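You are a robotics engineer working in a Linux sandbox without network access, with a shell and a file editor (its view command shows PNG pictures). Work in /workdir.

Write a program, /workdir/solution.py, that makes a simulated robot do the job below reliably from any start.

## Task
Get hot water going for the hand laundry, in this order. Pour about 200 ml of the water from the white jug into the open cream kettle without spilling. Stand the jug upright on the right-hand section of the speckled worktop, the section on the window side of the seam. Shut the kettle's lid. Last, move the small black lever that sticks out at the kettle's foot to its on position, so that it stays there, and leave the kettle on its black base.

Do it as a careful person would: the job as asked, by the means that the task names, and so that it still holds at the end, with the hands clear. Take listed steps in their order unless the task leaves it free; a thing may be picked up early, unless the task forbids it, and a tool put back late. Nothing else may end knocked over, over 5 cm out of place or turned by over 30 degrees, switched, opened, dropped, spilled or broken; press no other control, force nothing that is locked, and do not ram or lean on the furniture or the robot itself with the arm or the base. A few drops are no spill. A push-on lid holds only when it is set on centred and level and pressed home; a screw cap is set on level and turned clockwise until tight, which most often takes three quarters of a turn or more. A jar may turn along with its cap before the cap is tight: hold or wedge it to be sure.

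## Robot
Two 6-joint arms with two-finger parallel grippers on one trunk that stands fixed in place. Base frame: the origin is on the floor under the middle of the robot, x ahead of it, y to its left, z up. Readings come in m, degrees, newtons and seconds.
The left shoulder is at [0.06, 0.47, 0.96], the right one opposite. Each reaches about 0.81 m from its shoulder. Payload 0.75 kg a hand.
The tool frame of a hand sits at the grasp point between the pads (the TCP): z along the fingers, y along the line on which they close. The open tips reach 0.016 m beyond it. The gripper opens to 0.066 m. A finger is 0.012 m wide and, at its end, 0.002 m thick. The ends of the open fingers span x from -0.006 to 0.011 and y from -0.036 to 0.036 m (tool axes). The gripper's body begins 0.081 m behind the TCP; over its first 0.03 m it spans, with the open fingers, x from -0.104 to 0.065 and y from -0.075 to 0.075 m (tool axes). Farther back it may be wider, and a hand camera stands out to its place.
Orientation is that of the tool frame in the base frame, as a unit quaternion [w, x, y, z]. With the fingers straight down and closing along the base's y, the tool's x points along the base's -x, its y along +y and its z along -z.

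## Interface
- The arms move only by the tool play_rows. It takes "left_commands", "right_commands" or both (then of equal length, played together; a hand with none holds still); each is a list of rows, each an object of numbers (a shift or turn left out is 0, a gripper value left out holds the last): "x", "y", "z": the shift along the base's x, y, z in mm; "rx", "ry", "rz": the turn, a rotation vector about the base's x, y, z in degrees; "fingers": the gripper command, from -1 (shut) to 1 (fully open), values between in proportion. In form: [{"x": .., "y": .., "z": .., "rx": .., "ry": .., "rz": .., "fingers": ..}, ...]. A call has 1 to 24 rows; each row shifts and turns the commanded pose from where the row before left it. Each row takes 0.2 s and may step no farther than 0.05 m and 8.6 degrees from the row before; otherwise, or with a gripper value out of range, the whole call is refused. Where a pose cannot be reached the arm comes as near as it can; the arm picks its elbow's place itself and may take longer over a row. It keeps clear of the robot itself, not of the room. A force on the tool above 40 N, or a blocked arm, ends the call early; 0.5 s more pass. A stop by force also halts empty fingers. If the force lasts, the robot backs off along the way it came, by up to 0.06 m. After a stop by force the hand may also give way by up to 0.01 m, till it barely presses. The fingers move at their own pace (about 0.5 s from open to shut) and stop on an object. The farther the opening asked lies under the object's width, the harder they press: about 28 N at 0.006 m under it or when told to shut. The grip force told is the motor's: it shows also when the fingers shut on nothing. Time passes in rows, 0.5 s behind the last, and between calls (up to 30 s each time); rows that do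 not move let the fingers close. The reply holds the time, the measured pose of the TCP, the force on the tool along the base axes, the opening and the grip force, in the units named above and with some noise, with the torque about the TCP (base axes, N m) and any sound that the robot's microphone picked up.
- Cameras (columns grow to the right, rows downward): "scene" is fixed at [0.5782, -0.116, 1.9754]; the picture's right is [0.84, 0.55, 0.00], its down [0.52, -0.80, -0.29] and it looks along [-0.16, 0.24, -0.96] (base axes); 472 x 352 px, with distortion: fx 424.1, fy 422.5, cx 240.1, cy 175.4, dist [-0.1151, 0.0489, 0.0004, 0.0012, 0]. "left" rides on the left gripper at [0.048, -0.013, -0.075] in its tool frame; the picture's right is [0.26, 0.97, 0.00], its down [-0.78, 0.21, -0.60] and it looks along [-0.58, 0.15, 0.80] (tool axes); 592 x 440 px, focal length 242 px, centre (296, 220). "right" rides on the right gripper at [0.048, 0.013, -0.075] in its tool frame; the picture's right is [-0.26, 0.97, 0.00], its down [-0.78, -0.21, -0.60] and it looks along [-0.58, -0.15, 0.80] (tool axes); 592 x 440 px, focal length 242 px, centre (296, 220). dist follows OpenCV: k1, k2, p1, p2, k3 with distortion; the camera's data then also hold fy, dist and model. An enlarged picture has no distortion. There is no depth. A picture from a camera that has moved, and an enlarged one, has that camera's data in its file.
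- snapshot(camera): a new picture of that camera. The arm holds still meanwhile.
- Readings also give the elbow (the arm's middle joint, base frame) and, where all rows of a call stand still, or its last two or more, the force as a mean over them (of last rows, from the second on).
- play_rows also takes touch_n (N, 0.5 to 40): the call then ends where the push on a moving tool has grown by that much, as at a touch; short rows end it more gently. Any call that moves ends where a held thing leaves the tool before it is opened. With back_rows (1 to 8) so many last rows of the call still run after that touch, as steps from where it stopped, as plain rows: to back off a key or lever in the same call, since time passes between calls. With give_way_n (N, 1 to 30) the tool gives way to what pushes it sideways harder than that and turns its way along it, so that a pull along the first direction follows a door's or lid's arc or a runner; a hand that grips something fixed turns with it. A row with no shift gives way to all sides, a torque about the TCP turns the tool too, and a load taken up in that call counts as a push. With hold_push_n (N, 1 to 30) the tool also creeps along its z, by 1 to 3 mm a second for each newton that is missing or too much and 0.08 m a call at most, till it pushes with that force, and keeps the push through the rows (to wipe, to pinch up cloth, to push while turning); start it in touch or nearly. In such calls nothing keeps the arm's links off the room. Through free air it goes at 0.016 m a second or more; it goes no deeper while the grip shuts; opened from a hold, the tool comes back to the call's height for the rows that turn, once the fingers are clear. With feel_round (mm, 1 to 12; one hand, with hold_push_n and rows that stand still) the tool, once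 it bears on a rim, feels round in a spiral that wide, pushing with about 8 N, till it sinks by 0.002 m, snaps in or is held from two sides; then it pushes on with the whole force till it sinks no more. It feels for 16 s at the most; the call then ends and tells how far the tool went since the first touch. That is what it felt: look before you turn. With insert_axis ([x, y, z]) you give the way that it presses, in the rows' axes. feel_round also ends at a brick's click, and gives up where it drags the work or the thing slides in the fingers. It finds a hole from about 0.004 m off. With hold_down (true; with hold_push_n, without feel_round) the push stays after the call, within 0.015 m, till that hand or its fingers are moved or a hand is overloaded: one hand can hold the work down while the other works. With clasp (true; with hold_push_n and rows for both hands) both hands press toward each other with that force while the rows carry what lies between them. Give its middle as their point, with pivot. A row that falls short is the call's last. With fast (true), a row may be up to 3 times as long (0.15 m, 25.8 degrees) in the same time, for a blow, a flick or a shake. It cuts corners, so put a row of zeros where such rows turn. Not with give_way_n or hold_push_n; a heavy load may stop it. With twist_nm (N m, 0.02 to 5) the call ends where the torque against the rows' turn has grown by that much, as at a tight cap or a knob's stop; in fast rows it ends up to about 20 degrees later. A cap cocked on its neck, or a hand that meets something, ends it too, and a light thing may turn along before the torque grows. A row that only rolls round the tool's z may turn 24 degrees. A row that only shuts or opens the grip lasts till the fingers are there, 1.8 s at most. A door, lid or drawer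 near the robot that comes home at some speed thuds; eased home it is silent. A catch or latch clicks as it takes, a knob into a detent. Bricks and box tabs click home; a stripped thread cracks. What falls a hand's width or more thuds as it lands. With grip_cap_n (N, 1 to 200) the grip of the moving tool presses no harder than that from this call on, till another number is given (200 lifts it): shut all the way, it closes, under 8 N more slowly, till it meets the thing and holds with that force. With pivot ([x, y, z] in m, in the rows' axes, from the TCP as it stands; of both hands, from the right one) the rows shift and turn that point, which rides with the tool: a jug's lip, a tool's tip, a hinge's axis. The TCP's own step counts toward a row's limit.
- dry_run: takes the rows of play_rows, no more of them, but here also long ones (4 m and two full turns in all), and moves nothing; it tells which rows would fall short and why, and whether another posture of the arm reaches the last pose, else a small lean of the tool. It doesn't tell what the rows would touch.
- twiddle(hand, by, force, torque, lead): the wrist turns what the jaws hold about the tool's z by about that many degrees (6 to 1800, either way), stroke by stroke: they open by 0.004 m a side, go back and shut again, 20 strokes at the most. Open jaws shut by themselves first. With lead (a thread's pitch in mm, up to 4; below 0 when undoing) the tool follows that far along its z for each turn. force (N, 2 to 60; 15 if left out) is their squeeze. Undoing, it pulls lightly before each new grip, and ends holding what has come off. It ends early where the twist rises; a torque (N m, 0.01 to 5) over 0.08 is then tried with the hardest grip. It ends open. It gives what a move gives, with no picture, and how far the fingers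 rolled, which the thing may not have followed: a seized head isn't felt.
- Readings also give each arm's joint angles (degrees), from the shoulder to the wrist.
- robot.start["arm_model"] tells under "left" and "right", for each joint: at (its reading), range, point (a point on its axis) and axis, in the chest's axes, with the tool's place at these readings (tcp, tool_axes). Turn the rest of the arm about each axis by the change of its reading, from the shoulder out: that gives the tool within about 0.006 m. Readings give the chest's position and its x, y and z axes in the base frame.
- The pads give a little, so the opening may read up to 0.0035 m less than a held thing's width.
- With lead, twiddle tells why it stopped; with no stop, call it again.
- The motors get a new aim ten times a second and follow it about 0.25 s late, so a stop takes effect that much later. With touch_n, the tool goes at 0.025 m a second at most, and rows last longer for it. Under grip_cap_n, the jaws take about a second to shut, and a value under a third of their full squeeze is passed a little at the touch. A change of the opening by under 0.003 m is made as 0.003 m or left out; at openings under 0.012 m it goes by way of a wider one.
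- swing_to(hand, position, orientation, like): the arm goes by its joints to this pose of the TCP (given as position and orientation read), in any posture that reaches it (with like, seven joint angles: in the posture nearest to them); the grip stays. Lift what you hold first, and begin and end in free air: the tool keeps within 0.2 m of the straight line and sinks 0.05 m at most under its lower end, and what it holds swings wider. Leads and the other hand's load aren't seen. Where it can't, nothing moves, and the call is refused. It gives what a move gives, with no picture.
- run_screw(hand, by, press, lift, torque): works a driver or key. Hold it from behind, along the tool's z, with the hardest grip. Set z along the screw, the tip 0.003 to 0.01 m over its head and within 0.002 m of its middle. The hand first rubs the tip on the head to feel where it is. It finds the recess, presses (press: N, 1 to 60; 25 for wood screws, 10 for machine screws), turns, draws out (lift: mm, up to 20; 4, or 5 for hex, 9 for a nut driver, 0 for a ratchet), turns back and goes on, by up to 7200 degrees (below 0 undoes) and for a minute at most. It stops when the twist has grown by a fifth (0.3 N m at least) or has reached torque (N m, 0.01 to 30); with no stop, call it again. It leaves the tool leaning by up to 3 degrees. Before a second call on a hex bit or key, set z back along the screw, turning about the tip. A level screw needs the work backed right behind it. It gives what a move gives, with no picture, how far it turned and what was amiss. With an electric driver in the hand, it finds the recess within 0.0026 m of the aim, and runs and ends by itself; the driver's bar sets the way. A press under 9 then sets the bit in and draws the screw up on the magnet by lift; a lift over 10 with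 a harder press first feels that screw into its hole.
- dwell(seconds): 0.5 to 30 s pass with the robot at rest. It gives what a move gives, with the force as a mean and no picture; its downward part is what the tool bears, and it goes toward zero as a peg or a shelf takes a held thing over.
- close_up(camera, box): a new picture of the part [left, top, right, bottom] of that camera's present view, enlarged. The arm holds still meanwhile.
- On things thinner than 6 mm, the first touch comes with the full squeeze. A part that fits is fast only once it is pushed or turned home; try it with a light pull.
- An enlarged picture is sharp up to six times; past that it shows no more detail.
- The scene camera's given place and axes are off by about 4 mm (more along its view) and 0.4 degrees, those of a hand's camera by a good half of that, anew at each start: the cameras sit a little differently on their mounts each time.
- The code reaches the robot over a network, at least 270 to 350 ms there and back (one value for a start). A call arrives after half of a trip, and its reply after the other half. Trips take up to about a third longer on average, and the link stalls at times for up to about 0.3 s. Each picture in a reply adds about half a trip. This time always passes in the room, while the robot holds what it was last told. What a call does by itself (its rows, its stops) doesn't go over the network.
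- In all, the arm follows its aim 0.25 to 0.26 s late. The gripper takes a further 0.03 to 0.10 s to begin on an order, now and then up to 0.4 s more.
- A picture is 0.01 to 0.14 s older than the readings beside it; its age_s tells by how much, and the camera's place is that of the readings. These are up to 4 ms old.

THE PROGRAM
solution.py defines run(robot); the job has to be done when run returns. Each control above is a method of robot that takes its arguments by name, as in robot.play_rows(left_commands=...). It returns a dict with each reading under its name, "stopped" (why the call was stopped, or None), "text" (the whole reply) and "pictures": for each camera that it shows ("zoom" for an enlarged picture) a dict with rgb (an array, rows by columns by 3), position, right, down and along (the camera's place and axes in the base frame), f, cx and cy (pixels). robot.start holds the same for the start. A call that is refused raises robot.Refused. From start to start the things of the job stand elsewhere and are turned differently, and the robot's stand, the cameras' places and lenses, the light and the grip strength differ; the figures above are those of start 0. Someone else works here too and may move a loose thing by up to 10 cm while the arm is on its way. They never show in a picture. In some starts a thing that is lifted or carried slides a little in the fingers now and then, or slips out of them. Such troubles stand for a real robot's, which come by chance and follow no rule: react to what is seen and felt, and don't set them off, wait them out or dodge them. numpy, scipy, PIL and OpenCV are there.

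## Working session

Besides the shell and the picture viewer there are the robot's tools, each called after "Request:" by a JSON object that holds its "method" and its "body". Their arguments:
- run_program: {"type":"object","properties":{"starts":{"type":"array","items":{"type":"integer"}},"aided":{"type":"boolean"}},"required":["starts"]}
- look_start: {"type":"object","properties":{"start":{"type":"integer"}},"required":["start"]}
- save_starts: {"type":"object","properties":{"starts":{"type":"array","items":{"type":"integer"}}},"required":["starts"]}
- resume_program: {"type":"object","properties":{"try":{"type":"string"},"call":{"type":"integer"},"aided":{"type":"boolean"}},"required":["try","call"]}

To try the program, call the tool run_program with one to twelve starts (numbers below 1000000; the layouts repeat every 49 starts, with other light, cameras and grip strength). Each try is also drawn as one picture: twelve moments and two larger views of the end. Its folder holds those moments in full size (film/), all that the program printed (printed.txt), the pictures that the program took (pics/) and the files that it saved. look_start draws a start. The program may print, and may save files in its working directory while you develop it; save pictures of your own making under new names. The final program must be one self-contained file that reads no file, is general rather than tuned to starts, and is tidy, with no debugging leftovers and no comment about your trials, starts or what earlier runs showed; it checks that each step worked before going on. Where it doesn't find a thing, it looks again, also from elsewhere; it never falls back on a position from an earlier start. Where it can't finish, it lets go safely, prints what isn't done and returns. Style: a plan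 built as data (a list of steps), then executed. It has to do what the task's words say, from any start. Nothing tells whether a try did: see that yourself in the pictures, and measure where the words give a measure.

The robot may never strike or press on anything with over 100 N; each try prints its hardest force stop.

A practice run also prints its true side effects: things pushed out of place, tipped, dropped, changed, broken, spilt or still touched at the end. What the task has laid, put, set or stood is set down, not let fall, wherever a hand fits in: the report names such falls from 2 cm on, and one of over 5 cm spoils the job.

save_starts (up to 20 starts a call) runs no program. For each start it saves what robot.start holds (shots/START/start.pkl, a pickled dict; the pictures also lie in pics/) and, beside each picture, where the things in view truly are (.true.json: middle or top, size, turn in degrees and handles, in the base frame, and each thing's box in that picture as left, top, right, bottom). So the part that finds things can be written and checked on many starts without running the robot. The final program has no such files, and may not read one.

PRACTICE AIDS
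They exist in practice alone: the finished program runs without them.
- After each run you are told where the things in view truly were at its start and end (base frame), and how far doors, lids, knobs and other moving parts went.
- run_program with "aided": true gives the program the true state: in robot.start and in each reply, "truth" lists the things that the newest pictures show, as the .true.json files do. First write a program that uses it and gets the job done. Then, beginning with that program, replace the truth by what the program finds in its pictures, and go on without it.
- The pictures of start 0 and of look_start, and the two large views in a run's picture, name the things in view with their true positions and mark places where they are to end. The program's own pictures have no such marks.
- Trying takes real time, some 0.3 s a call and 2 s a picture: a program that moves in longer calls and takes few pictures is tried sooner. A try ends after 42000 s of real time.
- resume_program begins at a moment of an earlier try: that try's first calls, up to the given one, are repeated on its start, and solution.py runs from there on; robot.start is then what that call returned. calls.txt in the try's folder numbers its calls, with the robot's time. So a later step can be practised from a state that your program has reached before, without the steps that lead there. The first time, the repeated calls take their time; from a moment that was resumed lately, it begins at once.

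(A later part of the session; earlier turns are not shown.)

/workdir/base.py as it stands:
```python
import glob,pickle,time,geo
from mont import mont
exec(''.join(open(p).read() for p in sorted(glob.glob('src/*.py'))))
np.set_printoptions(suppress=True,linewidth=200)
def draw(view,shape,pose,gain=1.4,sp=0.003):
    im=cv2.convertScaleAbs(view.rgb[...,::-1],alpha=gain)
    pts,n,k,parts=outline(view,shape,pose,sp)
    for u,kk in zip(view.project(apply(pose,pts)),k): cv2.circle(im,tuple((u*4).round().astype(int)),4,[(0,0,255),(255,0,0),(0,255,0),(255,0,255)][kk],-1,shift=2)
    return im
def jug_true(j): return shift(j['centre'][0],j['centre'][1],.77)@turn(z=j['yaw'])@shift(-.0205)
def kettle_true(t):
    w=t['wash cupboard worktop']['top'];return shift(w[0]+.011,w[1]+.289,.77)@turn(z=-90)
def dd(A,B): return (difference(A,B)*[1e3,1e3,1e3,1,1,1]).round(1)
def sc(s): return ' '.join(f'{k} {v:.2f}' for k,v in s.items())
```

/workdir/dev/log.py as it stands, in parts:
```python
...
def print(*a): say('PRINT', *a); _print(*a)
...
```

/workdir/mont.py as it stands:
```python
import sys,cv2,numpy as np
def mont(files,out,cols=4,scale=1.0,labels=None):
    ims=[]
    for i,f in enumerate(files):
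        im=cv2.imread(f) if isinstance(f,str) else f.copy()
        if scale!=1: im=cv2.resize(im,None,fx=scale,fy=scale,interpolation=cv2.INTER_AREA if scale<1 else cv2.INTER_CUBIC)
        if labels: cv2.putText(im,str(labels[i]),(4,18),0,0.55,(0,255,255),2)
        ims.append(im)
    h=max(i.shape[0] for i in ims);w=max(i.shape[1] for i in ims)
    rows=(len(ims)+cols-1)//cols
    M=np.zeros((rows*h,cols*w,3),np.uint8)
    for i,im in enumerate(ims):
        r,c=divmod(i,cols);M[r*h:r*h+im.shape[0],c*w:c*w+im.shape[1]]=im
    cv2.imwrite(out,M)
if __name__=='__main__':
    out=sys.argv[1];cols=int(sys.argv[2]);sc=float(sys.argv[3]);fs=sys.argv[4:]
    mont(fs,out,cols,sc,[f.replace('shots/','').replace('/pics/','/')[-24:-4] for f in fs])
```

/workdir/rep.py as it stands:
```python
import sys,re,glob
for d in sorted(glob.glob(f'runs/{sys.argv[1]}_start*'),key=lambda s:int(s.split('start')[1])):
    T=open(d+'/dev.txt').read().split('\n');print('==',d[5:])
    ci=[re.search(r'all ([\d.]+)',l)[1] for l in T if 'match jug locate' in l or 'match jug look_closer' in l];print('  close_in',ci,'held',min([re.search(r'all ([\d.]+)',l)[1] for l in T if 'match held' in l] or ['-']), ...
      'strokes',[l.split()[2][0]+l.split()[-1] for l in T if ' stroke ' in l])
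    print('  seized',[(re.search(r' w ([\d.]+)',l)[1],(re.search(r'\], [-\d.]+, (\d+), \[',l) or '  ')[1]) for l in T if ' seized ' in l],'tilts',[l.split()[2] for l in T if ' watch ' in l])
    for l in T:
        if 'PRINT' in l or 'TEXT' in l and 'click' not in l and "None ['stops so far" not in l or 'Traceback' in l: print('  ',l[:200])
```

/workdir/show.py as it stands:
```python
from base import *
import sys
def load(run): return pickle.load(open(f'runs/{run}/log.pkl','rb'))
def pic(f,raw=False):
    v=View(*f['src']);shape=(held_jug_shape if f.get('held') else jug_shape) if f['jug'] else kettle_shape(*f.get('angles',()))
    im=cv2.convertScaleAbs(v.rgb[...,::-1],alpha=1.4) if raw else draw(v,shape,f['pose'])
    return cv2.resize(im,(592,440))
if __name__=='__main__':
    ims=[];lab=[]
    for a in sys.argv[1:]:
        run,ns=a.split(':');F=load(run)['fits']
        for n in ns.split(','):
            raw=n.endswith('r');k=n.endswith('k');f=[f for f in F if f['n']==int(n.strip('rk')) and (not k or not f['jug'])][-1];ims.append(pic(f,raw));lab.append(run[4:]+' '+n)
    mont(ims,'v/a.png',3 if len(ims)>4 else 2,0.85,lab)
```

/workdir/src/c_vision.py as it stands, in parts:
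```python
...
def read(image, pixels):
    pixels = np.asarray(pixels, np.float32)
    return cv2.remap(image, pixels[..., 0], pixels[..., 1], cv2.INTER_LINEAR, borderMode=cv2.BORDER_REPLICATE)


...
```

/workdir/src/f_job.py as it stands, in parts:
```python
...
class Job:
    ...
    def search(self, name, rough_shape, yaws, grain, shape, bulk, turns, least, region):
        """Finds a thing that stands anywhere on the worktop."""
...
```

```bash
cd /workdir && python rep.py 021; python gauge.py $(ls runs | grep ^021_); for s in 2 5; do echo == $s; grep -n -m60 "" runs/021_start$s/dev.txt | cut -c1-260; done
```

```text
== 021_start0
  close_in ['0.92', '0.96'] held 0.74 levels ['254', '252', '53', '59'] strokes []
  seized [('0.0101', '1')] tilts ['25.3', '41.3', '54.7', '54.5', '76.7', '76.6', '24.8']
   109 PRINT Done: 197 ml poured, jug stood down, lid shut, kettle on.
== 021_start2
  close_in ['1.00', '0.92', '0.96'] held 0.78 levels ['288', '288', '90', '87'] strokes ['l37']
  seized [('0.0053', '1'), ('0.0086', '0')] tilts ['25.0', '41.0', '55.5', '54.5', '73.0', '73.6', '73.5', '25.8']
   19    TEXT stopped in row 10 (left hand): the held thing left the tool; the commanded pose is now the measured one ['stopped in row 10 (left hand): the held thing left the tool; the commanded pose is 
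   19 PRINT Could not bring the jug's handle round to the left hand: the left arm was stopped (stopped in row 10 (left hand): the held thing left the tool; the commanded pose is now the measured one)
   134 PRINT Done: 200 ml poured, jug stood down, lid shut, kettle on.
== 021_start5
  close_in ['0.99', '0.89', '0.91', '0.95'] held 0.74 levels ['292', '288', '88', '88'] strokes ['l14', 'l-79']
  seized [('0.0055', '0'), ('0.0063', '0'), ('0.008', '1')] tilts ['26.8', '41.0', '55.0', '54.5', '73.1', '73.5', '73.5', '25.0']
   18    TEXT stopped in row 7 (left hand): the held thing left the tool; the commanded pose is now the measured one ['stopped in row 7 (left hand): the held thing left the tool; the commanded pose is no
   18 PRINT Could not bring the jug's handle round to the left hand: the left arm was stopped (stopped in row 7 (left hand): the held thing left the tool; the commanded pose is now the measured one)
   163 PRINT Done: 202 ml poured, jug stood down, lid shut, kettle on.
== 021_start24
  close_in ['0.95', '0.97', '0.90', '0.86', '0.94'] held 0.76 levels ['288', '284', 'None', '83'] strokes ['r126', 'r38']
  seized [('0.0053', '2'), ('0.0049', '0'), ('0.0084', '0')] tilts ['26.4', '41.2', '55.4', '55.0', '73.4', '73.8', '73.8', '24.9']
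   26    TEXT None ['right hand out of reach, approached as far as the arm can: row 16 (row 16: the arm is stretched; short by 0.004 m and 3.0 degrees)']
   27    TEXT None ['right hand out of reach, approached as far as the arm can: row 1 (row 1: the arm is stretched; short by 0.007 m and 3.0 degrees)']
   180 PRINT Done: 203 ml poured, jug stood down, lid shut, kettle on.
== 021_start32
  close_in ['0.96', '0.98', '0.99', '0.99', '0.93', '0.96'] held 0.78 levels ['268', '268', '60', '62'] strokes ['r-146', 'l-39', 'l-19', 'l-20']
  seized [('0.0046', '3'), ('0.0051', '2'), ('0.0057', '1'), ('0.0065', '1'), ('0.0081', '0')] tilts ['25.1', '41.2', '55.6', '55.7', '74.4', '75.9', '75.8', '24.5']
   246 PRINT Done: 207 ml poured, jug stood down, lid shut, kettle on.
== 021_start33
  close_in ['0.97', '0.89', '0.93'] held 0.75 levels ['280', '276', '75', '75'] strokes ['l-44']
  seized [('0.0059', '0'), ('0.0078', '1')] tilts ['25.2', '41.3', '55.2', '55.0', '73.7', '74.3', '74.3', '24.9']
   152 PRINT Done: 203 ml poured, jug stood down, lid shut, kettle on.
== 021_start34
  close_in ['0.93', '0.90', '0.94'] held 0.75 levels ['284', '276', 'None', '73'] strokes ['r-164']
  seized [('0.005', '0'), ('0.0086', '0')] tilts ['25.6', '41.1', '55.5', '55.4', '73.5', '74.2', '74.2', '25.1']
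   36    TEXT None ['right hand out of reach, approached as far as the arm can: row 3 (row 3: joint 5 at its end (1 is at the shoulder); short by 0.004 m and 0.0 degrees)']
   144 PRINT Done: 207 ml poured, jug stood down, lid shut, kettle on.
== 021_start35
  close_in ['0.91', '0.96'] held 0.74 levels ['294', '290', '85', '87'] strokes []
  seized [('0.0072', '1')] tilts ['26.3', '41.3', '54.5', '54.5', '72.1', '73.6', '73.6', '25.8']
   105 PRINT Done: 206 ml poured, jug stood down, lid shut, kettle on.
== 021_start36
  close_in ['0.98', '0.93', '0.93'] held 0.75 levels ['278', '278', '72', '72'] strokes ['r78']
  seized [('0.0054', '7'), ('0.008', '0')] tilts ['26.5', '41.5', '55.9', '55.3', '73.6', '75.1', '75.1', '24.3']
   148 PRINT Done: 206 ml poured, jug stood down, lid shut, kettle on.
== 021_start37
  close_in ['0.91', '0.90', '0.93'] held 0.73 levels ['254', '250', '53', '53'] strokes ['r114']
  seized [('0.0064', '5'), ('0.0084', '1')] tilts ['25.7', '40.9', '55.1', '55.4', '75.3', '77.1', '76.9', '25.2']
   142 PRINT Done: 199 ml poured, jug stood down, lid shut, kettle on.
== 021_start38
  close_in ['0.82', '0.92', '0.95'] held 0.69 levels ['256', '250', '57', '59'] strokes ['r-7']
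  seized [('0.006', '1'), ('0.0083', '1')] tilts ['25.8', '41.4', '55.3', '55.1', '76.7', '76.7', '25.3']
   140 PRINT Done: 195 ml poured, jug stood down, lid shut, kettle on.
== 021_start39
  close_in ['0.87', '0.87', '0.95'] held 0.70 levels ['294', '294', '79', '81'] strokes ['r24']
  seized [('0.0099', '1'), ('0.0086', '0')] tilts ['27.4', '41.3', '55.0', '54.8', '71.9', '73.7', '73.7', '25.8']
   137 PRINT Done: 214 ml poured, jug stood down, lid shut, kettle on.
021_start0 [(34.3, 636), (34.4, 638)]
021_start2 [(33.8, 640), (34.2, 634)]
021_start24 [(34.4, 633), (34.2, 633)]
021_start32 [(34.1, 649), (33.7, 654)]
021_start33 [(33.8, 640), (33.7, 638)]
021_start34 [(34.3, 631), (33.7, 636)]
021_start35 [(39.0, 645), (34.3, 647)]
021_start36 [(34.2, 651), (34.3, 651)]
021_start37 [(34.3, 639), (34.0, 642)]
021_start38 [(34.4, 631), (33.7, 638)]
021_start39 [(34.3, 655), (34.4, 652)]
021_start5 [(34.2, 635), (33.7, 639)]
== 2
1:1       . ['travel', 'park'] 10 l p [ 303.  470. 1159.] lag [ 3.3  0.2 -1.1 -0.5  0.9 -0. ] F [12. -0. 10.] w 0.066
2:2       . ['travel', 'park'] 1 r p [ 300. -470. 1158.] lag [ 0.  -0.3 -2.3 -0.2  0.5 -0.1] F [ -7.  -1. -10.] w 0.066
3:4   match kettle search [-1.4 -5.3 14.   0.3 -0.1  0.3] all 0.87 base 0.85 body 0.87 handle 0.85 lever 0.95 lid 0.90 mouth 0.83
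4:4 found kettle [0.577 0.229 0.77 ] -90 true False
5:6   match jug search [ 0.1  0.3  1.1  0.1 -0.2 -0.2] all 0.95 body 0.94 handle 0.88 rim 0.98
6:6 found jug [ 0.358 -0.01   0.77 ] 68 true [ 5.8  3.  -0.5  0.   0.  -0.7]
7:7 stroke left side -64 pitch 55 angle 37
8:8       . ['travel', 'locate'] 22 l p [409.  51. 967.] lag [-6.1  4.7 -3.   0.4  1.5 -0.6] F [-12.  11.  -1.] w 0.0499
9:9   match jug locate [-9.6  7.6  0.3  1.1 -0.5 -3.9] all 1.00 body 1.00 handle 1.00 rim 1.00
10:10       . ['settle', 'close_in'] 2 l p [411.  45. 971.] lag [-2.4  3.9 -3.2 -0.2  1.5  0.1] F [-14.  13.  -4.] w 0.0499
11:11       . ['settle', 'close_in'] 1 l p [409.  45. 970.] lag [-1.2  3.2 -4.5 -0.2  1.2 -0.1] F [-3.  3.  0.] w 0.0499
12:12       . ['close_in', 'present_jug'] 7 l p [403.   6. 907.] lag [-3.7  7.3 -4.   0.3  1.5 -0.4] F [-12.  13.   2.] w 0.0499
13:13       . ['settle', 'close_in'] 2 l p [404.  -6. 898.] lag [-5.   6.1 -3.2  0.5  1.5 -0.5] F [-12.  14.   0.] w 0.0499
14:14       . ['grip', 'close_in'] 1 l p [405.  -6. 898.] lag [-3.9  5.5 -3.3  0.3  1.3 -0.5] F [-9. 10.  3.] w 0.0053
15:15 seized l p [405.  -6. 898.] lag [-3.9  5.5 -3.3  0.3  1.3 -0.5] F [-9. 10.  3.] w 0.0053 ([0.356, 0.007, 0.843], 65.0, 1, [0.769, 0.917])
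16:16       . ['present_jug'] 2 l p [402.  -4. 898.] lag [ -3.6   1.9 -14.    0.6   1.2  -0.6] F [-3.  1. -5.] w 0.0053
17:17       . ['settle', 'present_jug'] 2 l p [403.  -2. 898.] lag [ -6.2   6.4 -27.6   2.2   2.6  -0.8] F [-3.  3. -8.] w 0.0053
18:18       . ['settle', 'present_jug'] 2 l p [406.  -5. 902.] lag [ -5.6   8.1 -36.8   3.1   3.2  -0.9] F [  1.  -1. -11.] w 0.0053
19:19    TEXT stopped in row 10 (left hand): the held thing left the tool; the commanded pose is now the measured one ['stopped in row 10 (left hand): the held thing left the tool; the commanded pose is now the measured one']
20:19       . ['present_jug'] 16 l p [474. -28. 943.] lag [0. 0. 0. 0. 0. 0.] F [-10.  11.  -4.] w 0.0
21:19 PRINT Could not bring the jug's handle round to the left hand: the left arm was stopped (stopped in row 10 (left hand): the held thing left the tool; the commanded pose is now the measured one)
22:20       . ['let_go', 'recover'] 1 l p [474. -28. 943.] lag [-0.1  0.   0.   0.1  0.1 -0. ] F [-11.  10.  -4.] w 0.0
23:21       . ['grip', 'let_go'] 1 l p [473. -29. 943.] lag [-0.9 -0.3  0.1 -0.   0.3 -0.2] F [-5.  3. -1.] w 0.0499
24:22       . ['let_go', 'recover'] 4 l p [472. -21. 950.] lag [  0.4  -2.1 -16.1   0.7   0.9  -0.3] F [ 20. -20.  -0.] w 0.0499
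25:23       . ['let_go', 'recover'] 3 l p [472.  -8. 978.] lag [  3.   -2.9 -15.    0.9   1.    0. ] F [ 20. -21.   2.] w 0.0499
26:24       . ['let_go', 'recover'] 3 l p [ 467.   13. 1013.] lag [  3.2  -3.8 -12.9   0.7   1.    0. ] F [ 20. -20.   3.] w 0.0499
27:25 let go ([0.414, -0.016, 0.843], 75.0, 0, [0.77, 0.915])
28:26       . ['travel', 'park'] 21 l p [ 305.  469. 1172.] lag [ 5.2 -0.9 11.5  0.5 -0.5 -0.5] F [10. -1.  7.] w 0.0499
29:28   match jug search [ 0.3  0.9 -1.2  0.1 -0.2  0.1] all 0.98 body 1.00 handle 0.92 rim 0.99
30:28 found jug [ 0.414 -0.033  0.77 ] 75 true [ 5.4  2.5 -0.5  0.   0.   0. ]
31:29       . ['travel', 'read_level'] 19 l p [ 353.   28. 1047.] lag [ 0.9  2.4  9.7  0.2 -0.6 -0.1] F [-11.  17.  -6.] w 0.066
32:30   match jug read_level [-8.4 12.6 -1.9  2.8  0.5 -2.7] all 0.91 body 0.84 handle 0.88 rim 1.00
33:30   level 41.2 288
34:31       . ['travel', 'park'] 19 l p [ 306.  468. 1171.] lag [ 5.7 -2.2 11.1  0.5 -0.9 -0.6] F [11. -2.  8.] w 0.066
35:32       . ['travel', 'read_level'] 16 r p [ 346.  -92. 1032.] lag [-2.3 -4.2 -5.2 -0.9  0.4 -0.4] F [-11. -14.  -6.] w 0.066
36:33   match jug read_level [15.   2.9  6.8 -0.3 -4.2  0.3] all 0.83 body 0.90 handle 0.67 rim 0.79
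37:33   level 41.2 288
38:34       . ['travel', 'park'] 16 r p [ 307. -469. 1154.] lag [ 6.8  1.2 -6.5 -0.2  0.6 -0. ] F [14.  0. 10.] w 0.066
39:37   match jug search [ 0.3  0.9 -1.2  0.1 -0.2  0.1] all 0.97 body 0.98 handle 0.92 rim 0.98
40:37 found jug [ 0.414 -0.033  0.77 ] 75 true [ 5.3  2.5 -0.5  0.   0.   0. ]
41:38       . ['travel', 'locate'] 24 l p [ 454.  259. 1065.] lag [107.1 193.8 166.1 -12.2  -5.3  53.3] F [ 1. -2.  4.] w 0.0499
42:39       . ['travel', 'locate'] 13 l p [346.  67. 911.] lag [-1.   1.2 12.7  1.1 -0.  -1.6] F [-4.  8.  8.] w 0.0499
43:40   match jug locate [14.2  3.4 11.9  1.4 -3.9  1.3] all 0.92 body 0.99 handle 0.81
44:41       . ['look_closer', 'take_jug'] 5 l p [405.  56. 912.] lag [-0.3  1.1 12.7  1.  -0.  -1.7] F [-7. 10.  7.] w 0.0499
45:42   match jug look_closer [-0.1  0.4 -4.4  0.1  0.   0.1] all 0.96 body 1.00 handle 0.92
46:43       . ['settle', 'close_in'] 1 l p [405.  57. 905.] lag [ 1.2  1.2 10.8  1.2  0.1 -1.8] F [-4. 10.  8.] w 0.0499
47:44       . ['close_in', 'take_jug'] 3 l p [426.  43. 909.] lag [-1.   1.4 11.2  1.   0.1 -1.5] F [-7. 10.  6.] w 0.0499
48:45       . ['settle', 'close_in'] 2 l p [439.  36. 909.] lag [-0.8  0.4 10.9  1.   0.  -1.6] F [-8. 10.  6.] w 0.0499
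49:46       . ['grip', 'close_in'] 1 l p [439.  35. 910.] lag [-0.1 -0.7 12.4 -0.3  0.4 -1.8] F [-4.  6.  8.] w 0.0086
50:47 seized l p [439.  35. 910.] lag [-0.1 -0.7 12.4 -0.3  0.4 -1.8] F [-4.  6.  8.] w 0.0086 ([0.414, -0.014, 0.843], 73.0, 0, [0.77, 0.915])
51:48       . ['take_jug'] 9 l p [441.  34. 962.] lag [  1.6  -1.4 -18.3   4.    1.   -1.7] F [  8. -12. -15.] w 0.0079
52:49       . ['carry', 'pour'] 24 l p [ 378.  335. 1078.] lag [-51.8 -83.   10.4   2.3   1.6 -12.7] F [  6. -14.  -9.] w 0.0079
53:50       . ['carry', 'pour'] 6 l p [ 429.  418. 1076.] lag [-1.3 -0.6  7.8  2.   1.4 -1.4] F [-12.   6.  -4.] w 0.0079
54:51       . ['travel', 'post_watcher'] 17 r p [ 319.   37. 1050.] lag [ 1.7 -2.3 -0.2 -0.4  0.  -0.6] F [1. 3. 8.] w 0.066
55:52   match kettle post_watcher [ 1.9 15.4 19.1  0.9 -4.   1.4] all 0.77 base 0.84 body 0.86 gauge 1.00 handle 0.62 lever 0.58 lid 0.66 mouth 0.65
56:53       . ['post_watcher', 'pour'] 2 r p [ 304.   47. 1042.] lag [ 1.   0.3 -5.5 -0.9  0.3 -0.4] F [5. 7. 6.] w 0.066
57:54   match kettle take_bearings [-2.9 18.1 22.5  1.1 -3.8  1.3] all 0.75 base 0.73 body 0.91 gauge 1.00 handle 0.58 lever 0.91 lid 1.00 mouth 0.28
58:55   match kettle take_bearings [ 0.  -0.2  0.5  0.1 -0.2 -0. ] all 0.88 base 0.88 body 0.87 handle 0.87 lever 0.95 lid 0.90 mouth 0.85
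59:56       . ['tip', 'pour'] 8 l p [ 457.  390. 1108.] lag [ 0.7  0.7  2.9  0.9  1.8 -1.3] F [-6.  6. -8.] w 0.0079
60:57   match held [18.8 -7.2  6.9  2.6 -2.5 -1.5] all 0.84 body 0.73 handle 0.70 mouth 0.96
== 5
1:1       . ['travel', 'park'] 8 l p [ 303.  471. 1157.] lag [ 2.8  0.9 -2.8 -0.3  1.1  0.1] F [12. -1. 11.] w 0.0659
2:2       . ['travel', 'park'] 1 r p [ 300. -470. 1158.] lag [-0.2 -0.3 -2.2  0.   0.5 -0.2] F [-1.  0. -2.] w 0.0659
3:4   match kettle search [-3.2 -3.9 10.4  0.2 -0.2  0.3] all 0.88 base 0.99 body 0.99 handle 0.66 lever 0.97 lid 0.83 mouth 0.92
4:4 found kettle [0.568 0.28  0.77 ] -90 true False
5:6   match jug search [ 0.2  0.5 -0.2  0.1 -0.1  0.3] all 0.98 body 0.95 handle 0.94 rim 1.00
6:6 found jug [ 0.359 -0.     0.77 ] 91 true [ 0.5  2.4 -0.5  0.   0.   0.1]
7:7 stroke left side -84 pitch 55 angle 14
8:8       . ['travel', 'locate'] 22 l p [411.  65. 967.] lag [-2.3  6.1 -2.7  0.6  1.4 -0.2] F [-13.  11.  -1.] w 0.05
9:9   match jug locate [-4.1 -1.2 -3.5  1.4  1.5  2.1] all 0.99 body 1.00 handle 0.90 rim 1.00
10:10       . ['settle', 'close_in'] 1 l p [413.  54. 965.] lag [-1.5  5.3 -3.8  0.1  1.  -0.5] F [-12.  12.  -2.] w 0.05
11:11       . ['close_in', 'present_jug'] 7 l p [412.  14. 900.] lag [-3.7  7.5 -5.5  0.3  1.  -0.6] F [-12.  13.   2.] w 0.05
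12:12       . ['settle', 'close_in'] 2 l p [414.   5. 892.] lag [-4.8  7.3 -5.   0.4  1.1 -0.6] F [-12.  14.   2.] w 0.05
13:13       . ['grip', 'close_in'] 1 l p [414.   2. 893.] lag [-4.6  5.  -4.1  0.   0.8 -0.5] F [-12.  12.   1.] w 0.0055
14:14 seized l p [414.   2. 893.] lag [-4.6  5.  -4.1  0.   0.8 -0.5] F [-12.  12.   1.] w 0.0055 ([0.36, 0.02, 0.843], 89.0, 0, [0.77, 0.916])
15:15       . ['present_jug'] 2 l p [411.   5. 892.] lag [ -3.    2.7 -14.4   0.6   0.9  -0.5] F [ 1. -1. -2.] w 0.0055
16:16       . ['settle', 'present_jug'] 2 l p [412.   7. 894.] lag [ -5.6   7.2 -27.5   2.    2.   -1. ] F [-2.  1. -7.] w 0.0055
17:17       . ['settle', 'present_jug'] 2 l p [415.   4. 899.] lag [ -5.3   8.6 -35.3   2.7   2.7  -1.2] F [ -2.   1. -11.] w 0.0055
18:18    TEXT stopped in row 7 (left hand): the held thing left the tool; the commanded pose is now the measured one ['stopped in row 7 (left hand): the held thing left the tool; the commanded pose is now the measured one']
19:18       . ['present_jug'] 16 l p [455.   5. 937.] lag [0. 0. 0. 0. 0. 0.] F [-5.  4. -2.] w 0.0
20:18 PRINT Could not bring the jug's handle round to the left hand: the left arm was stopped (stopped in row 7 (left hand): the held thing left the tool; the commanded pose is now the measured one)
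21:19       . ['let_go', 'recover'] 1 l p [455.   5. 937.] lag [0. 0. 0. 0. 0. 0.] F [-4.  4. -2.] w 0.0
22:20       . ['grip', 'let_go'] 1 l p [455.   5. 937.] lag [ 0.1  0.2 -0.2  0.1 -0.1 -0.1] F [-4.  4. -2.] w 0.0498
23:21       . ['let_go', 'recover'] 4 l p [452.  14. 941.] lag [ -1.5  -0.4 -19.3   1.2   1.4  -0.3] F [  0.  -1. -10.] w 0.0498
24:22       . ['let_go', 'recover'] 3 l p [456.  24. 975.] lag [  1.1  -3.7 -14.2   0.8   0.9   0.1] F [ 19. -17.   1.] w 0.0498
25:23       . ['let_go', 'recover'] 2 l p [ 454.   46. 1011.] lag [  2.2  -4.9 -11.3   0.4   0.6   0.2] F [ 18. -16.   2.] w 0.0498
26:24 let go ([0.383, -0.021, 0.843], -176.0, 0, [0.77, 0.915])
27:25       . ['travel', 'park'] 19 l p [ 304.  470. 1170.] lag [ 3.9 -0.3  9.5  0.5 -0.5 -0.6] F [ 4. -1. -2.] w 0.0498
28:27   match jug search [ 0.6  0.5 -0.8  0.1 -0.1 -0.7] all 0.94 body 0.95 handle 0.85 rim 1.00
29:27 found jug [ 0.405 -0.017  0.77 ] -176 true [ 1.4  2.1 -0.5  0.   0.   0.3]
30:27 stroke left side -84 pitch 55 angle -79
31:28       . ['travel', 'locate'] 19 l p [345.  38. 979.] lag [ 1.5  5.   9.4  2.  -0.5  0.3] F [-6. 18. -2.] w 0.0498
32:29   match jug locate [10.9 -2.3  3.6 -0.7 -1.3 -0.4] all 0.89 body 0.97 rim 0.86
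33:30       . ['settle', 'close_in'] 1 l p [348.  27. 975.] lag [-0.6 -1.4 13.3  1.7 -0.7 -0. ] F [ 1. -4.  6.] w 0.0498
34:31       . ['settle', 'close_in'] 1 l p [350.  33. 966.] lag [-0.6 -1.8  8.2  2.  -0.6 -0. ] F [ 2. -9.  4.] w 0.0498
35:32       . ['close_in', 'present_jug'] 7 l p [395.  39. 913.] lag [-1.4 -0.8 12.6  1.4 -0.9  0. ] F [ 0. -1.  6.] w 0.0498
36:33       . ['settle', 'close_in'] 2 l p [401.  41. 895.] lag [-3.2  1.7  8.6  1.9 -0.6  0.2] F [-9. 16.  1.] w 0.0498
37:34       . ['settle', 'close_in'] 1 l p [403.  38. 898.] lag [-3.2  0.8  8.1  2.1 -0.5  0.1] F [-8. 18.  1.] w 0.0498
38:35       . ['grip', 'close_in'] 1 l p [404.  37. 898.] lag [-2.4  0.1  8.3  2.  -0.8 -0.2] F [-6. 12.  2.] w 0.0063
39:36 seized l p [404.  37. 898.] lag [-2.4  0.1  8.3  2.  -0.8 -0.2] F [-6. 12.  2.] w 0.0063 ([0.384, -0.019, 0.843], -175.0, 0, [0.77, 0.916])
40:37       . ['present_jug'] 3 l p [402.  41. 908.] lag [-2.2  3.6 -4.7  3.2 -0.  -0. ] F [-7. 15. -6.] w 0.0063
41:38       . ['settle', 'present_jug'] 2 l p [402.  35. 907.] lag [ -3.8   1.5 -10.3   4.2   0.2  -0.3] F [ 2. -4. -4.] w 0.0063
42:39       . ['settle', 'present_jug'] 1 l p [404.  36. 905.] lag [ -3.3   0.2 -17.7   4.7   0.7  -0.3] F [  9. -21.  -6.] w 0.0063
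43:40       . ['present_jug'] 24 l p [484.  27. 930.] lag [-10.4  13.9  -0.4   1.   -0.7  12.8] F [-18.  15.  -4.] w 0.0063
44:41       . ['present_jug'] 4 l p [492.  15. 928.] lag [-2.6  2.1 -1.8  0.8 -0.3 -0.1] F [-20.  15.  -5.] w 0.0063
45:42       . ['set_down', 'present_jug'] 1 l p [495.  12. 923.] lag [-1.8  1.4  2.5  0.5 -1.  -0.5] F [-2.  1.  2.] w 0.0063
46:43       . ['set_down', 'present_jug'] 2 l p [496.  12. 919.] lag [-1.3  1.2  3.8  0.3 -1.2 -0.6] F [ 2. -2.  4.] w 0.0063
47:44       . ['set_down', 'present_jug'] 2 l p [496.  12. 913.] lag [-1.1  1.   2.6  0.3 -0.9 -0.6] F [-6.  3. -1.] w 0.0063
48:45       . ['set_down', 'present_jug'] 2 l p [496.  12. 907.] lag [-1.4  0.9  2.   0.4 -0.6 -0.6] F [-2.  2.  1.] w 0.0063
49:46       . ['set_down', 'present_jug'] 2 l p [496.  11. 904.] lag [-0.8  0.   4.   0.2 -0.8 -0.6] F [ 3. -3.  2.] w 0.0063
50:47       . ['set_down', 'present_jug'] 2 l p [496.  11. 899.] lag [-0.9  0.1  4.2  0.3 -0.8 -0.7] F [ 2. -2.  2.] w 0.0063
51:48       . ['set_down', 'present_jug'] 2 l p [497.  12. 897.] lag [-0.4  0.4  6.4  0.1 -0.9 -0.6] F [ 5. -4.  5.] w 0.0063
52:49       . ['set_down', 'present_jug'] 2 l p [499.  12. 896.] lag [ 1.4  1.1 10.9 -0.3 -1.  -0.3] F [ 8. -4.  7.] w 0.0061
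53:50       . ['set_down', 'present_jug'] 2 l p [500.  13. 895.] lag [ 3.1  1.6 15.1 -0.6 -1.3 -0.3] F [ 6. -3.  9.] w 0.0061
54:51       . ['let_go', 'set_down'] 2 l p [498.  14. 895.] lag [ 0.6  2.8 -0.7 -0.  -0.5  0.1] F [-5.  6. -2.] w 0.0061
55:52       . ['grip', 'let_go'] 1 l p [497.  14. 894.] lag [ 0.2  2.8 -0.8  0.1 -0.3 -0.1] F [-4.  3. -2.] w 0.0498
56:53       . ['let_go', 'set_down'] 4 l p [493.  21. 902.] lag [ -1.1  -0.9 -15.4   0.7   0.6  -0.2] F [ 19. -16.  -4.] w 0.0498
57:54       . ['let_go', 'set_down'] 3 l p [494.  38. 926.] lag [ -0.3   0.4 -16.3   1.    1.1   0.1] F [ 21. -15.  -2.] w 0.0498
58:55       . ['let_go', 'set_down'] 2 l p [489.  61. 960.] lag [  1.8  -0.7 -12.7   0.5   0.7   0.4] F [ 16. -15.  -0.] w 0.0498
59:56 let go ([0.436, 0.015, 0.843], 110.0, 0, [0.77, 0.915])
60:57       . ['travel', 'park'] 22 l p [ 302.  470. 1171.] lag [ 1.6 -0.4 10.8  0.6 -0.3 -0.5] F [-4. -1. -8.] w 0.0498
```

View /workdir/runs/021_start2/film.png

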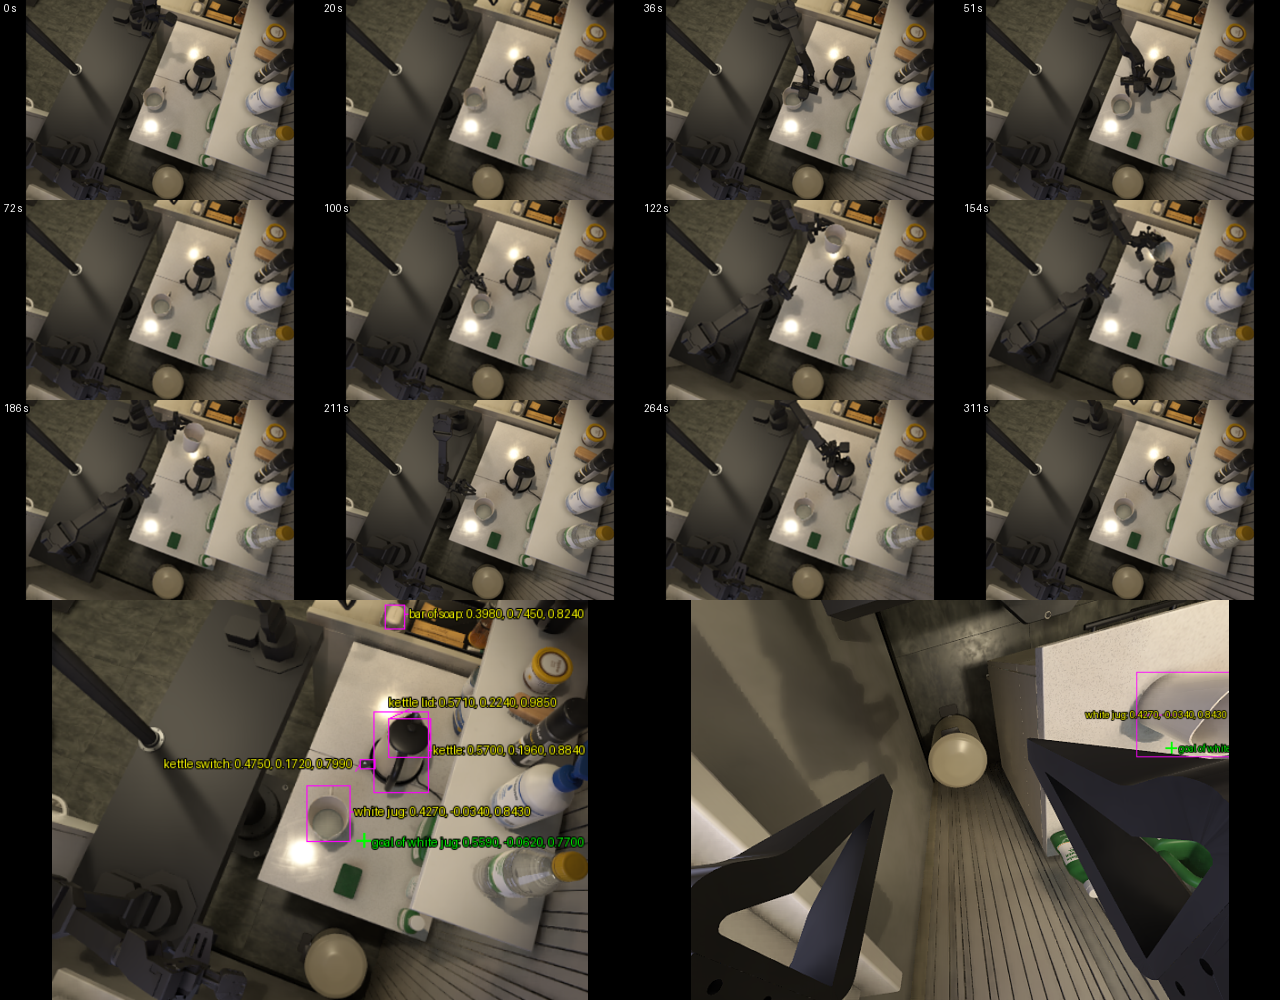

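```bash
cd /workdir && grep -l "left the tool" runs/*/printed.txt runs/*/dev.txt 2>/dev/null; ls runs | grep -E "start(2|5)$"; cat > t34.py <<'E'
import re,glob,sys
for f in sorted(glob.glob('runs/01[5-9]_*/dev.txt')+glob.glob('runs/02*_*/dev.txt')):
    L=open(f).read().split('\n')
    for i,l in enumerate(L):
        if ' stroke ' in l:
            out=[];z0=None
            for m in L[i+1:i+40]:
                if ' stroke ' in m or 'let go' in m: break
                g=re.search(r"p \[\s*(-?\d+)\.\s+(-?\d+)\.\s+(-?\d+)\.\] lag \[([^\]]*)\] F \[([^\]]*)\] w ([\d.]+)",m)
                if 'seized' in m and g: z0=int(g[3]); out.append(f"xy {g[1]},{g[2]} w {g[6]} lag0 {g[4].split()[2]} |")
                elif z0 and g and ("['present_jug'" in m or "['settle', 'present_jug'" in m):
                    out.append(f"{'s' if 'settle' in m else 'm'}{int(g[3])-z0}({float(g[4].split()[2]):.0f})")
                    if float(g[6])<0.002: out.append('LOST')
            print(f.split('/')[1], l.split('stroke')[1], ' '.join(out))
E
python t34.py
```

```text
runs/021_start2/printed.txt
runs/021_start5/printed.txt
runs/021_start2/dev.txt
runs/021_start5/dev.txt
005_start5
009_start2
010_start2
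011_start5
012_start2
012_start5
013_start2
013_start5
015_start5
016_start5
017_start5
021_start2
021_start5
015_start5  left side -84 pitch 55 angle 14 xy 416,1 w 0.0059 lag0 -5.3 | m0(-14) s2(-26) s4(-36) m11(-38)
018_start1  right side -80 pitch 55 angle 133 xy 505,-64 w 0.0044 lag0 -5.8 | m2(-12) s2(-25) s1(-39) m31(-22) m41(-12)
018_start15  right side -127 pitch 45 angle -70 xy 556,38 w 0.0069 lag0 10.4 | m0(-14) s1(-28) s10(-32) m34(-13) m34(-13)
018_start15  right side 134 pitch 55 angle -102 xy 496,-79 w 0.0056 lag0 -6.6 | m0(-14) s2(-26) s4(-35) m38(-12) m40(-10)
018_start21  left side -44 pitch 55 angle -58 xy 352,118 w 0.0056 lag0 0.9 | m0(-13) s3(-24) s14(-24) m2(-36)
018_start25  right side -60 pitch 55 angle 89 xy 498,-15 w 0.0065 lag0 -8.1 | m0(-14) s13(-15) m17(-12) m17(-12)
018_start25  left side 124 pitch 55 angle 56 xy 367,9 w 0.0045 lag0 -6.1 | m0(-14) s0(-28) s8(-35) m36(-14)
018_start26  right side 104 pitch 55 angle -110 xy 605,-64 w 0.0042 lag0 -7.7 | m0(-14) s2(-26) s7(-33) m39(-9) m39(-9)
018_start3  left side -64 pitch 55 angle -38 xy 481,12 w 0.0058 lag0 -4.6 | m0(-14) s2(-26) s12(-29) m32(-12)
018_start4  right side -100 pitch 55 angle 107 xy 505,-109 w 0.0042 lag0 -5.8 | m-1(-14) s1(-26) s5(-35) m37(-12) m36(-13)
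018_start6  left side 64 pitch 55 angle -61 xy 331,-86 w 0.006 lag0 -5.4 | m0(-14) s0(-28) s2(-40) m23(-31) m30(-24)
019_start10  right side -110 pitch 55 angle 96 xy 311,-40 w 0.0034 lag0 -4.9 | m1(-13) s5(-22) s6(-30) m32(-12) m31(-13)
019_start11  left side -44 pitch 55 angle -24 xy 388,75 w 0.0059 lag0 -1.1 | m0(-14) s1(-26) s10(-30) m32(-12)
019_start12  right side 110 pitch 55 angle 45 xy 458,-46 w 0.0044 lag0 -4.6 | m-1(-14) s0(-28) s6(-36) m40(-9)
019_start13  right side 120 pitch 55 angle 119 xy 355,66 w 0.0056 lag0 -6. | m0(-14) s3(-24) s6(-32) m35(-11) m35(-11)
019_start14  left side -44 pitch 55 angle -44 xy 366,53 w 0.006 lag0 -6.9 | m0(-14) s3(-25) s6(-32) m30(-16)
019_start16  right side -110 pitch 55 angle 116 xy 352,-96 w 0.0046 lag0 1.4 | m2(-12) s6(-21) s6(-29) m33(-10) m33(-10)
019_start17  right side 134 pitch 55 angle -111 xy 464,-54 w 0.0059 lag0 -5.7 | m0(-14) s1(-27) s3(-38) m42(-10) m42(-10)
019_start18  right side -110 pitch 55 angle 37 xy 561,-79 w 0.005 lag0 -6.5 | m0(-14) s0(-28) s5(-37) m40(-11)
019_start19  right side 134 pitch 55 angle -111 xy 424,13 w 0.0051 lag0 -5.9 | m0(-14) s0(-28) s6(-36) m39(-10) m40(-10)
019_start20  right side 70 pitch 55 angle -65 xy 346,-120 w 0.0079 lag0 -2.4 | m3(-11) s7(-18) s8(-24) m12(-26) m12(-25)
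019_start8  right side -90 pitch 55 angle 148 xy 383,-65 w 0.0056 lag0 -22.2 | m2(-12) s7(-19) s9(-24) m11(-28) m27(-11)
019_start8  right side -100 pitch 55 angle 11 xy 494,-98 w 0.0038 lag0 -9.9 | m0(-14) s1(-26) s4(-36) m35(-14)
019_start9  right side -110 pitch 55 angle 97 xy 336,-51 w 0.0048 lag0 -0.3 | m-1(-14) s3(-25) s9(-30) m32(-11) m32(-11)
020_start12  right side 110 pitch 55 angle 45 xy 458,-48 w 0.0048 lag0 -4.8 | m0(-14) s0(-28) s5(-38) m44(-8)
020_start18  right side -110 pitch 55 angle 37 xy 561,-78 w 0.005 lag0 -7.1 | m1(-14) s0(-28) s6(-37) m40(-12)
020_start20  right side 70 pitch 55 angle -65 xy 346,-119 w 0.007 lag0 -0.2 | m2(-11) s5(-19) s8(-25) m13(-26) m13(-26)
020_start22  right side 80 pitch 55 angle -6 xy 439,-68 w 0.006 lag0 -1.3 | m0(-14) s2(-26) s4(-36) m32(-18)
020_start23  right side -110 pitch 55 angle 24 xy 577,-86 w 0.0036 lag0 -6.5 | m0(-14) s0(-29) s7(-36) m38(-12)
020_start24  right side -50 pitch 55 angle 126 xy 436,-0 w 0.0061 lag0 -1.7 | m1(-13) s5(-22) s9(-27) m28(-13) m27(-14)
020_start27  right side 110 pitch 55 angle 33 xy 382,-7 w 0.0067 lag0 -3.9 | m0(-14) s0(-28) s4(-37) m42(-9)
020_start28  right side -110 pitch 55 angle 28 xy 545,-78 w 0.0064 lag0 -5.8 | m0(-14) s1(-28) s4(-38) m41(-11)
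020_start29  left side 134 pitch 55 angle 98 xy 302,46 w 0.0057 lag0 1.9 | m2(-12) s4(-22) s8(-29) m32(-11) m33(-10)
020_start30  left side 124 pitch 55 angle 84 xy 253,126 w 0.0043 lag0 3.3 | m2(-13) s9(-18) s19(-14) m23(-5) m25(-3)
020_start31  right side -110 pitch 55 angle 26 xy 567,-107 w 0.0053 lag0 -6.5 | m0(-14) s1(-27) s8(-34) m36(-12)
020_start8  right side -90 pitch 55 angle 148 xy 380,-61 w 0.0046 lag0 -22.2 | m4(-10) s9(-15) s9(-19) m6(-28) m22(-11)
021_start2  left side -64 pitch 55 angle 37 xy 405,-6 w 0.0053 lag0 -3.3 | m0(-14) s0(-28) s4(-37) m45(0) LOST
021_start24  right side -50 pitch 55 angle 126 xy 436,1 w 0.0053 lag0 -2.3 | m1(-13) s10(-17) s12(-18) m20(-12) m18(-14)
021_start24  right side 120 pitch 55 angle 38 xy 355,-2 w 0.0049 lag0 -5.8 | m0(-14) s14(-13) s13(-13) m15(-12)
021_start32  right side -54 pitch 55 angle -146 xy 346,29 w 0.0046 lag0 -15.6 | m1(-13) s9(-17) s10(-21) m7(-29) m23(-13)
021_start32  left side -64 pitch 55 angle -39 xy 445,-16 w 0.0051 lag0 -2.7 | m0(-14) s0(-28) s7(-34) m36(-12)
021_start32  left side -64 pitch 55 angle -19 xy 472,-32 w 0.0057 lag0 -4.2 | m0(-14) s0(-28) s10(-33) m19(-28)
021_start32  left side -64 pitch 55 angle -20 xy 474,-25 w 0.0065 lag0 -11.9 | m0(-14) s3(-25) s6(-34) m32(-16)
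021_start33  left side -44 pitch 55 angle -44 xy 320,142 w 0.0059 lag0 3. | m0(-14) s9(-19) s14(-19) m9(-24) m7(-26)
021_start34  right side 104 pitch 55 angle -164 xy 473,-87 w 0.005 lag0 -0.5 | m0(-14) s2(-25) s9(-30) m19(-24) m36(-8)
021_start36  right side -120 pitch 55 angle 78 xy 383,-163 w 0.0054 lag0 8.7 | m0(-13) s4(-23) s10(-26) m29(-11) m28(-11)
021_start37  right side -100 pitch 55 angle 114 xy 543,-123 w 0.0064 lag0 7.7 | m2(-13) s6(-21) s8(-28) m34(-9) m33(-9)
021_start38  right side 80 pitch 55 angle -7 xy 451,-58 w 0.006 lag0 -0.8 | m1(-13) s3(-25) s8(-31) m20(-26)
021_start39  right side 77 pitch 45 angle 24 xy 526,20 w 0.0099 lag0 -7.9 | m0(-14) s0(-29) s5(-38) m29(-23) m35(-17)
021_start5  left side -84 pitch 55 angle 14 xy 414,2 w 0.0055 lag0 -4.1 | m-1(-14) s1(-28) s6(-35) m44(0) LOST
021_start5  left side -84 pitch 55 angle -79 xy 404,37 w 0.0063 lag0 8.3 | m10(-5) s9(-10) s7(-18) m32(-0) m30(-2)
```

```bash
cd /workdir && cat > t35.py <<'E'
import pickle,glob,numpy as np
from base import *
for f in sorted(glob.glob('runs/02[01]_*/log.pkl')):
    try: L=pickle.load(open(f,'rb'))
    except Exception as e: print(f,e); continue
    out=[]
    for n,name,k,r in L['calls']:
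        for s in ('left','right'):
            rows=k.get(s+'_commands')
            if rows and len(rows)==1 and rows[0].get('fingers')==-1 and 'x' not in rows[0]:
                out.append(f"{s[0]} {r[s+'_grip_width']*1e3:.1f} {r[s+'_finger_force']}")
    print(f.split('/')[1],out)
for s in (2,5):
    L=pickle.load(open(f'runs/021_start{s}/log.pkl','rb'))
    for n,name,k,r in L['calls']:
        if 13<=n<=20:
            print(n,r['time'],r['left_position'],r['left_orientation'],r['left_ft_force'],r['left_wrist_torque'],r['left_grip_width'],r['left_finger_force'],r['left_joint angles'])
            if r['stopped']: print(r['text'])
E
python t35.py | cut -c1-400
```

```text
020_start12 ['r 4.8 32.9', 'l 9.2 32.9']
020_start18 ['r 5.0 33.5', 'l 17.4 32.7', 'l 8.5 32.9']
020_start20 ['r 7.0 33.1', 'l 9.7 32.9']
020_start22 ['r 6.0 33.1', 'l 8.0 33.1']
020_start23 ['r 3.6 33.3', 'l 8.6 32.9']
020_start24 ['r 6.1 33.3', 'l 8.7 32.9']
020_start27 ['r 6.7 29.1', 'l 8.6 28.6']
020_start28 ['r 6.4 30.2', 'l 9.6 30.0']
020_start29 ['l 5.7 33.1', 'l 8.4 32.3']
020_start30 ['l 4.3 32.7', 'l 8.3 32.6']
020_start31 ['r 5.3 33.0', 'l 8.7 32.8']
020_start8 ['r 4.6 32.8', 'l 8.4 32.6']
021_start0 ['l 10.1 28.3']
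021_start2 ['l 5.3 30.4', 'l 8.6 30.2']
021_start24 ['r 5.3 33.1', 'r 4.9 33.0', 'l 8.4 32.7']
021_start32 ['r 4.6 33.5', 'l 5.1 32.2', 'l 5.7 33.0', 'l 6.5 33.2', 'l 8.1 33.0']
021_start33 ['l 5.9 33.1', 'l 7.8 32.9']
021_start34 ['r 5.0 33.0', 'l 8.6 33.5']
021_start35 ['l 7.2 32.9']
021_start36 ['r 5.4 33.0', 'l 8.0 33.2']
021_start37 ['r 6.4 32.6', 'l 8.4 33.2']
021_start38 ['r 6.0 33.8', 'l 8.3 33.1']
021_start39 ['r 9.9 31.7', 'l 8.6 31.6']
021_start5 ['l 5.5 30.3', 'l 6.3 29.8', 'l 8.0 30.3']
13 34.5 [0.4042, -0.0058, 0.8977] [0.19, 0.656, 0.697, -0.22] [-11.6, 14.5, 0.5] [0.14, 0.36, -0.22] 0.0499 0.0 [46.3, 35.8, 0.0, 74.6, 31.9, 49.4, -57.1]
14 35.7 [0.4053, -0.0064, 0.8976] [0.193, 0.656, 0.696, -0.22] [-9.1, 10.5, 3.1] [0.47, 0.16, -0.18] 0.0053 30.4 [46.2, 35.9, 0.0, 74.5, 32.0, 49.2, -57.3]
16 37.5 [0.4017, -0.0045, 0.8976] [0.181, 0.658, 0.696, -0.224] [-3.1, 1.3, -4.9] [-0.39, -0.59, 0.21] 0.0053 30.4 [46.2, 35.9, 0.0, 74.4, 32.0, 50.7, -57.1]
17 38.8 [0.4027, -0.0019, 0.898] [0.175, 0.657, 0.7, -0.219] [-2.6, 3.4, -7.9] [-0.06, 0.12, -0.11] 0.0053 30.2 [46.1, 35.9, 0.0, 73.9, 30.9, 51.6, -55.9]
18 40.0 [0.4059, -0.0047, 0.9024] [0.184, 0.657, 0.698, -0.218] [0.6, -0.6, -11.0] [0.22, 0.11, -0.25] 0.0053 30.2 [46.1, 35.9, 0.0, 73.3, 31.0, 51.2, -56.1]
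19 43.3 [0.4742, -0.0285, 0.9431] [0.213, 0.552, 0.782, -0.195] [-10.5, 11.0, -3.9] [-0.29, -0.26, 0.11] 0.0 22.4 [45.0, 44.7, 0.0, 49.4, 20.5, 58.5, -32.0]
time: 43.3
left_position: [0.4742, -0.0285, 0.9431]
left_orientation: [0.213, 0.552, 0.782, -0.195]
left_ft_force: [-10.5, 11.0, -3.9]
left_wrist_torque: [-0.29, -0.26, 0.11]
left_grip_width: 0.0
left_finger_force: 22.4
left_joint angles: [45.0, 44.7, 0.0, 49.4, 20.5, 58.5, -32.0]
left_elbow: [0.2389, 0.2909, 1.1311]
right_position: [0.3, -0.4705, 1.1578]
right_orientation: [-0.004, 0.002, 1.0, -0.002]
right_ft_force: [-1.5, 1.5, -1.9]
right_wrist_torque: [-0.06, -0.3, -0.03]
right_grip_width: 0.066
right_finger_force: 0.1
right_joint angles: [0.0, -19.3, 0.0, 91.0, -0.2, 108.8, 0.1]
right_elbow: [0.0169, -0.4701, 1.2629]
left joints allow a turn about the tool's z of: [140.0, -200.0]
chest position: [0.0, -0.0001, 0.9599]
chest axes: [[1.0, 0.0, 0.0], [0.0, 1.0, 0.0], [0.0, 0.0, 1.0]]
stopped in row 10 (left hand): the held thing left the tool; the commanded pose is now the measured one
20 44.4 [0.4741, -0.0285, 0.9431] [0.212, 0.552, 0.782, -0.195] [-11.3, 10.5, -4.5] [-0.31, -0.3, 0.1] 0.0 22.6 [45.0, 44.7, 0.0, 49.4, 20.5, 58.5, -32.0]
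13 34.7 [0.4143, 0.0025, 0.8927] [0.198, 0.596, 0.748, -0.215] [-11.7, 12.1, 0.8] [-0.04, -0.07, 0.09] 0.0055 30.3 [45.8, 34.6, 0.0, 77.9, 30.8, 44.6, -49.2]
15 36.6 [0.4113, 0.0052, 0.8923] [0.188, 0.598, 0.748, -0.217] [1.1, -1.4, -2.2] [-0.35, -0.67, 0.18] 0.0055 30.4 [45.7, 34.5, 0.0, 77.8, 30.7, 46.1, -49.1]
16 37.8 [0.4117, 0.007, 0.8936] [0.183, 0.6, 0.749, -0.212] [-1.7, 1.1, -7.2] [0.14, -0.16, -0.16] 0.0055 29.6 [45.6, 34.5, 0.0, 77.2, 29.6, 47.1, -48.2]
17 39.0 [0.4146, 0.0039, 0.8989] [0.189, 0.597, 0.75, -0.214] [-2.2, 1.2, -10.8] [0.11, -0.23, -0.11] 0.0055 30.0 [45.6, 34.5, 0.0, 76.4, 29.6, 47.1, -47.7]
18 41.7 [0.4549, 0.0047, 0.937] [0.197, 0.578, 0.762, -0.216] [-5.3, 4.0, -1.7] [-0.3, -0.21, 0.22] 0.0 23.2 [42.6, 37.2, 0.0, 64.4, 27.3, 55.1, -43.0]
time: 41.7
left_position: [0.4549, 0.0047, 0.937]
left_orientation: [0.197, 0.578, 0.762, -0.216]
left_ft_force: [-5.3, 4.0, -1.7]
left_wrist_torque: [-0.3, -0.21, 0.22]
left_grip_width: 0.0
left_finger_force: 23.2
left_joint angles: [42.6, 37.2, 0.0, 64.4, 27.3, 55.1, -43.0]
left_elbow: [0.2281, 0.3151, 1.163]
right_position: [0.3001, -0.4703, 1.1579]
right_orientation: [-0.004, 0.002, 1.0, 0.0]
right_ft_force: [0.0, 0.2, -0.1]
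right_wrist_torque: [0.01, 0.07, -0.03]
right_grip_width: 0.0659
right_finger_force: 0.1
right_joint angles: [-0.1, -19.3, 0.0, 90.9, 0.0, 108.8, 0.1]
right_elbow: [0.0169, -0.47, 1.2629]
left joints allow a turn about the tool's z of: [130.0, -210.0]
chest position: [0.0001, -0.0, 0.9601]
chest axes: [[1.0, 0.0, 0.0], [0.0, 1.0, 0.0], [0.0, 0.0, 1.0]]
stopped in row 7 (left hand): the held thing left the tool; the commanded pose is now the measured one
19 42.9 [0.4549, 0.0047, 0.937] [0.197, 0.578, 0.762, -0.216] [-4.4, 3.5, -2.5] [-0.27, -0.22, 0.18] 0.0 23.1 [42.6, 37.2, 0.0, 64.4, 27.3, 55.1, -43.0]
20 44.8 [0.455, 0.0049, 0.9368] [0.197, 0.579, 0.761, -0.215] [-4.5, 3.7, -2.3] [-0.26, -0.21, 0.17] 0.0498 0.0 [42.6, 37.2, 0.0, 64.4, 27.2, 55.1, -43.0]
```

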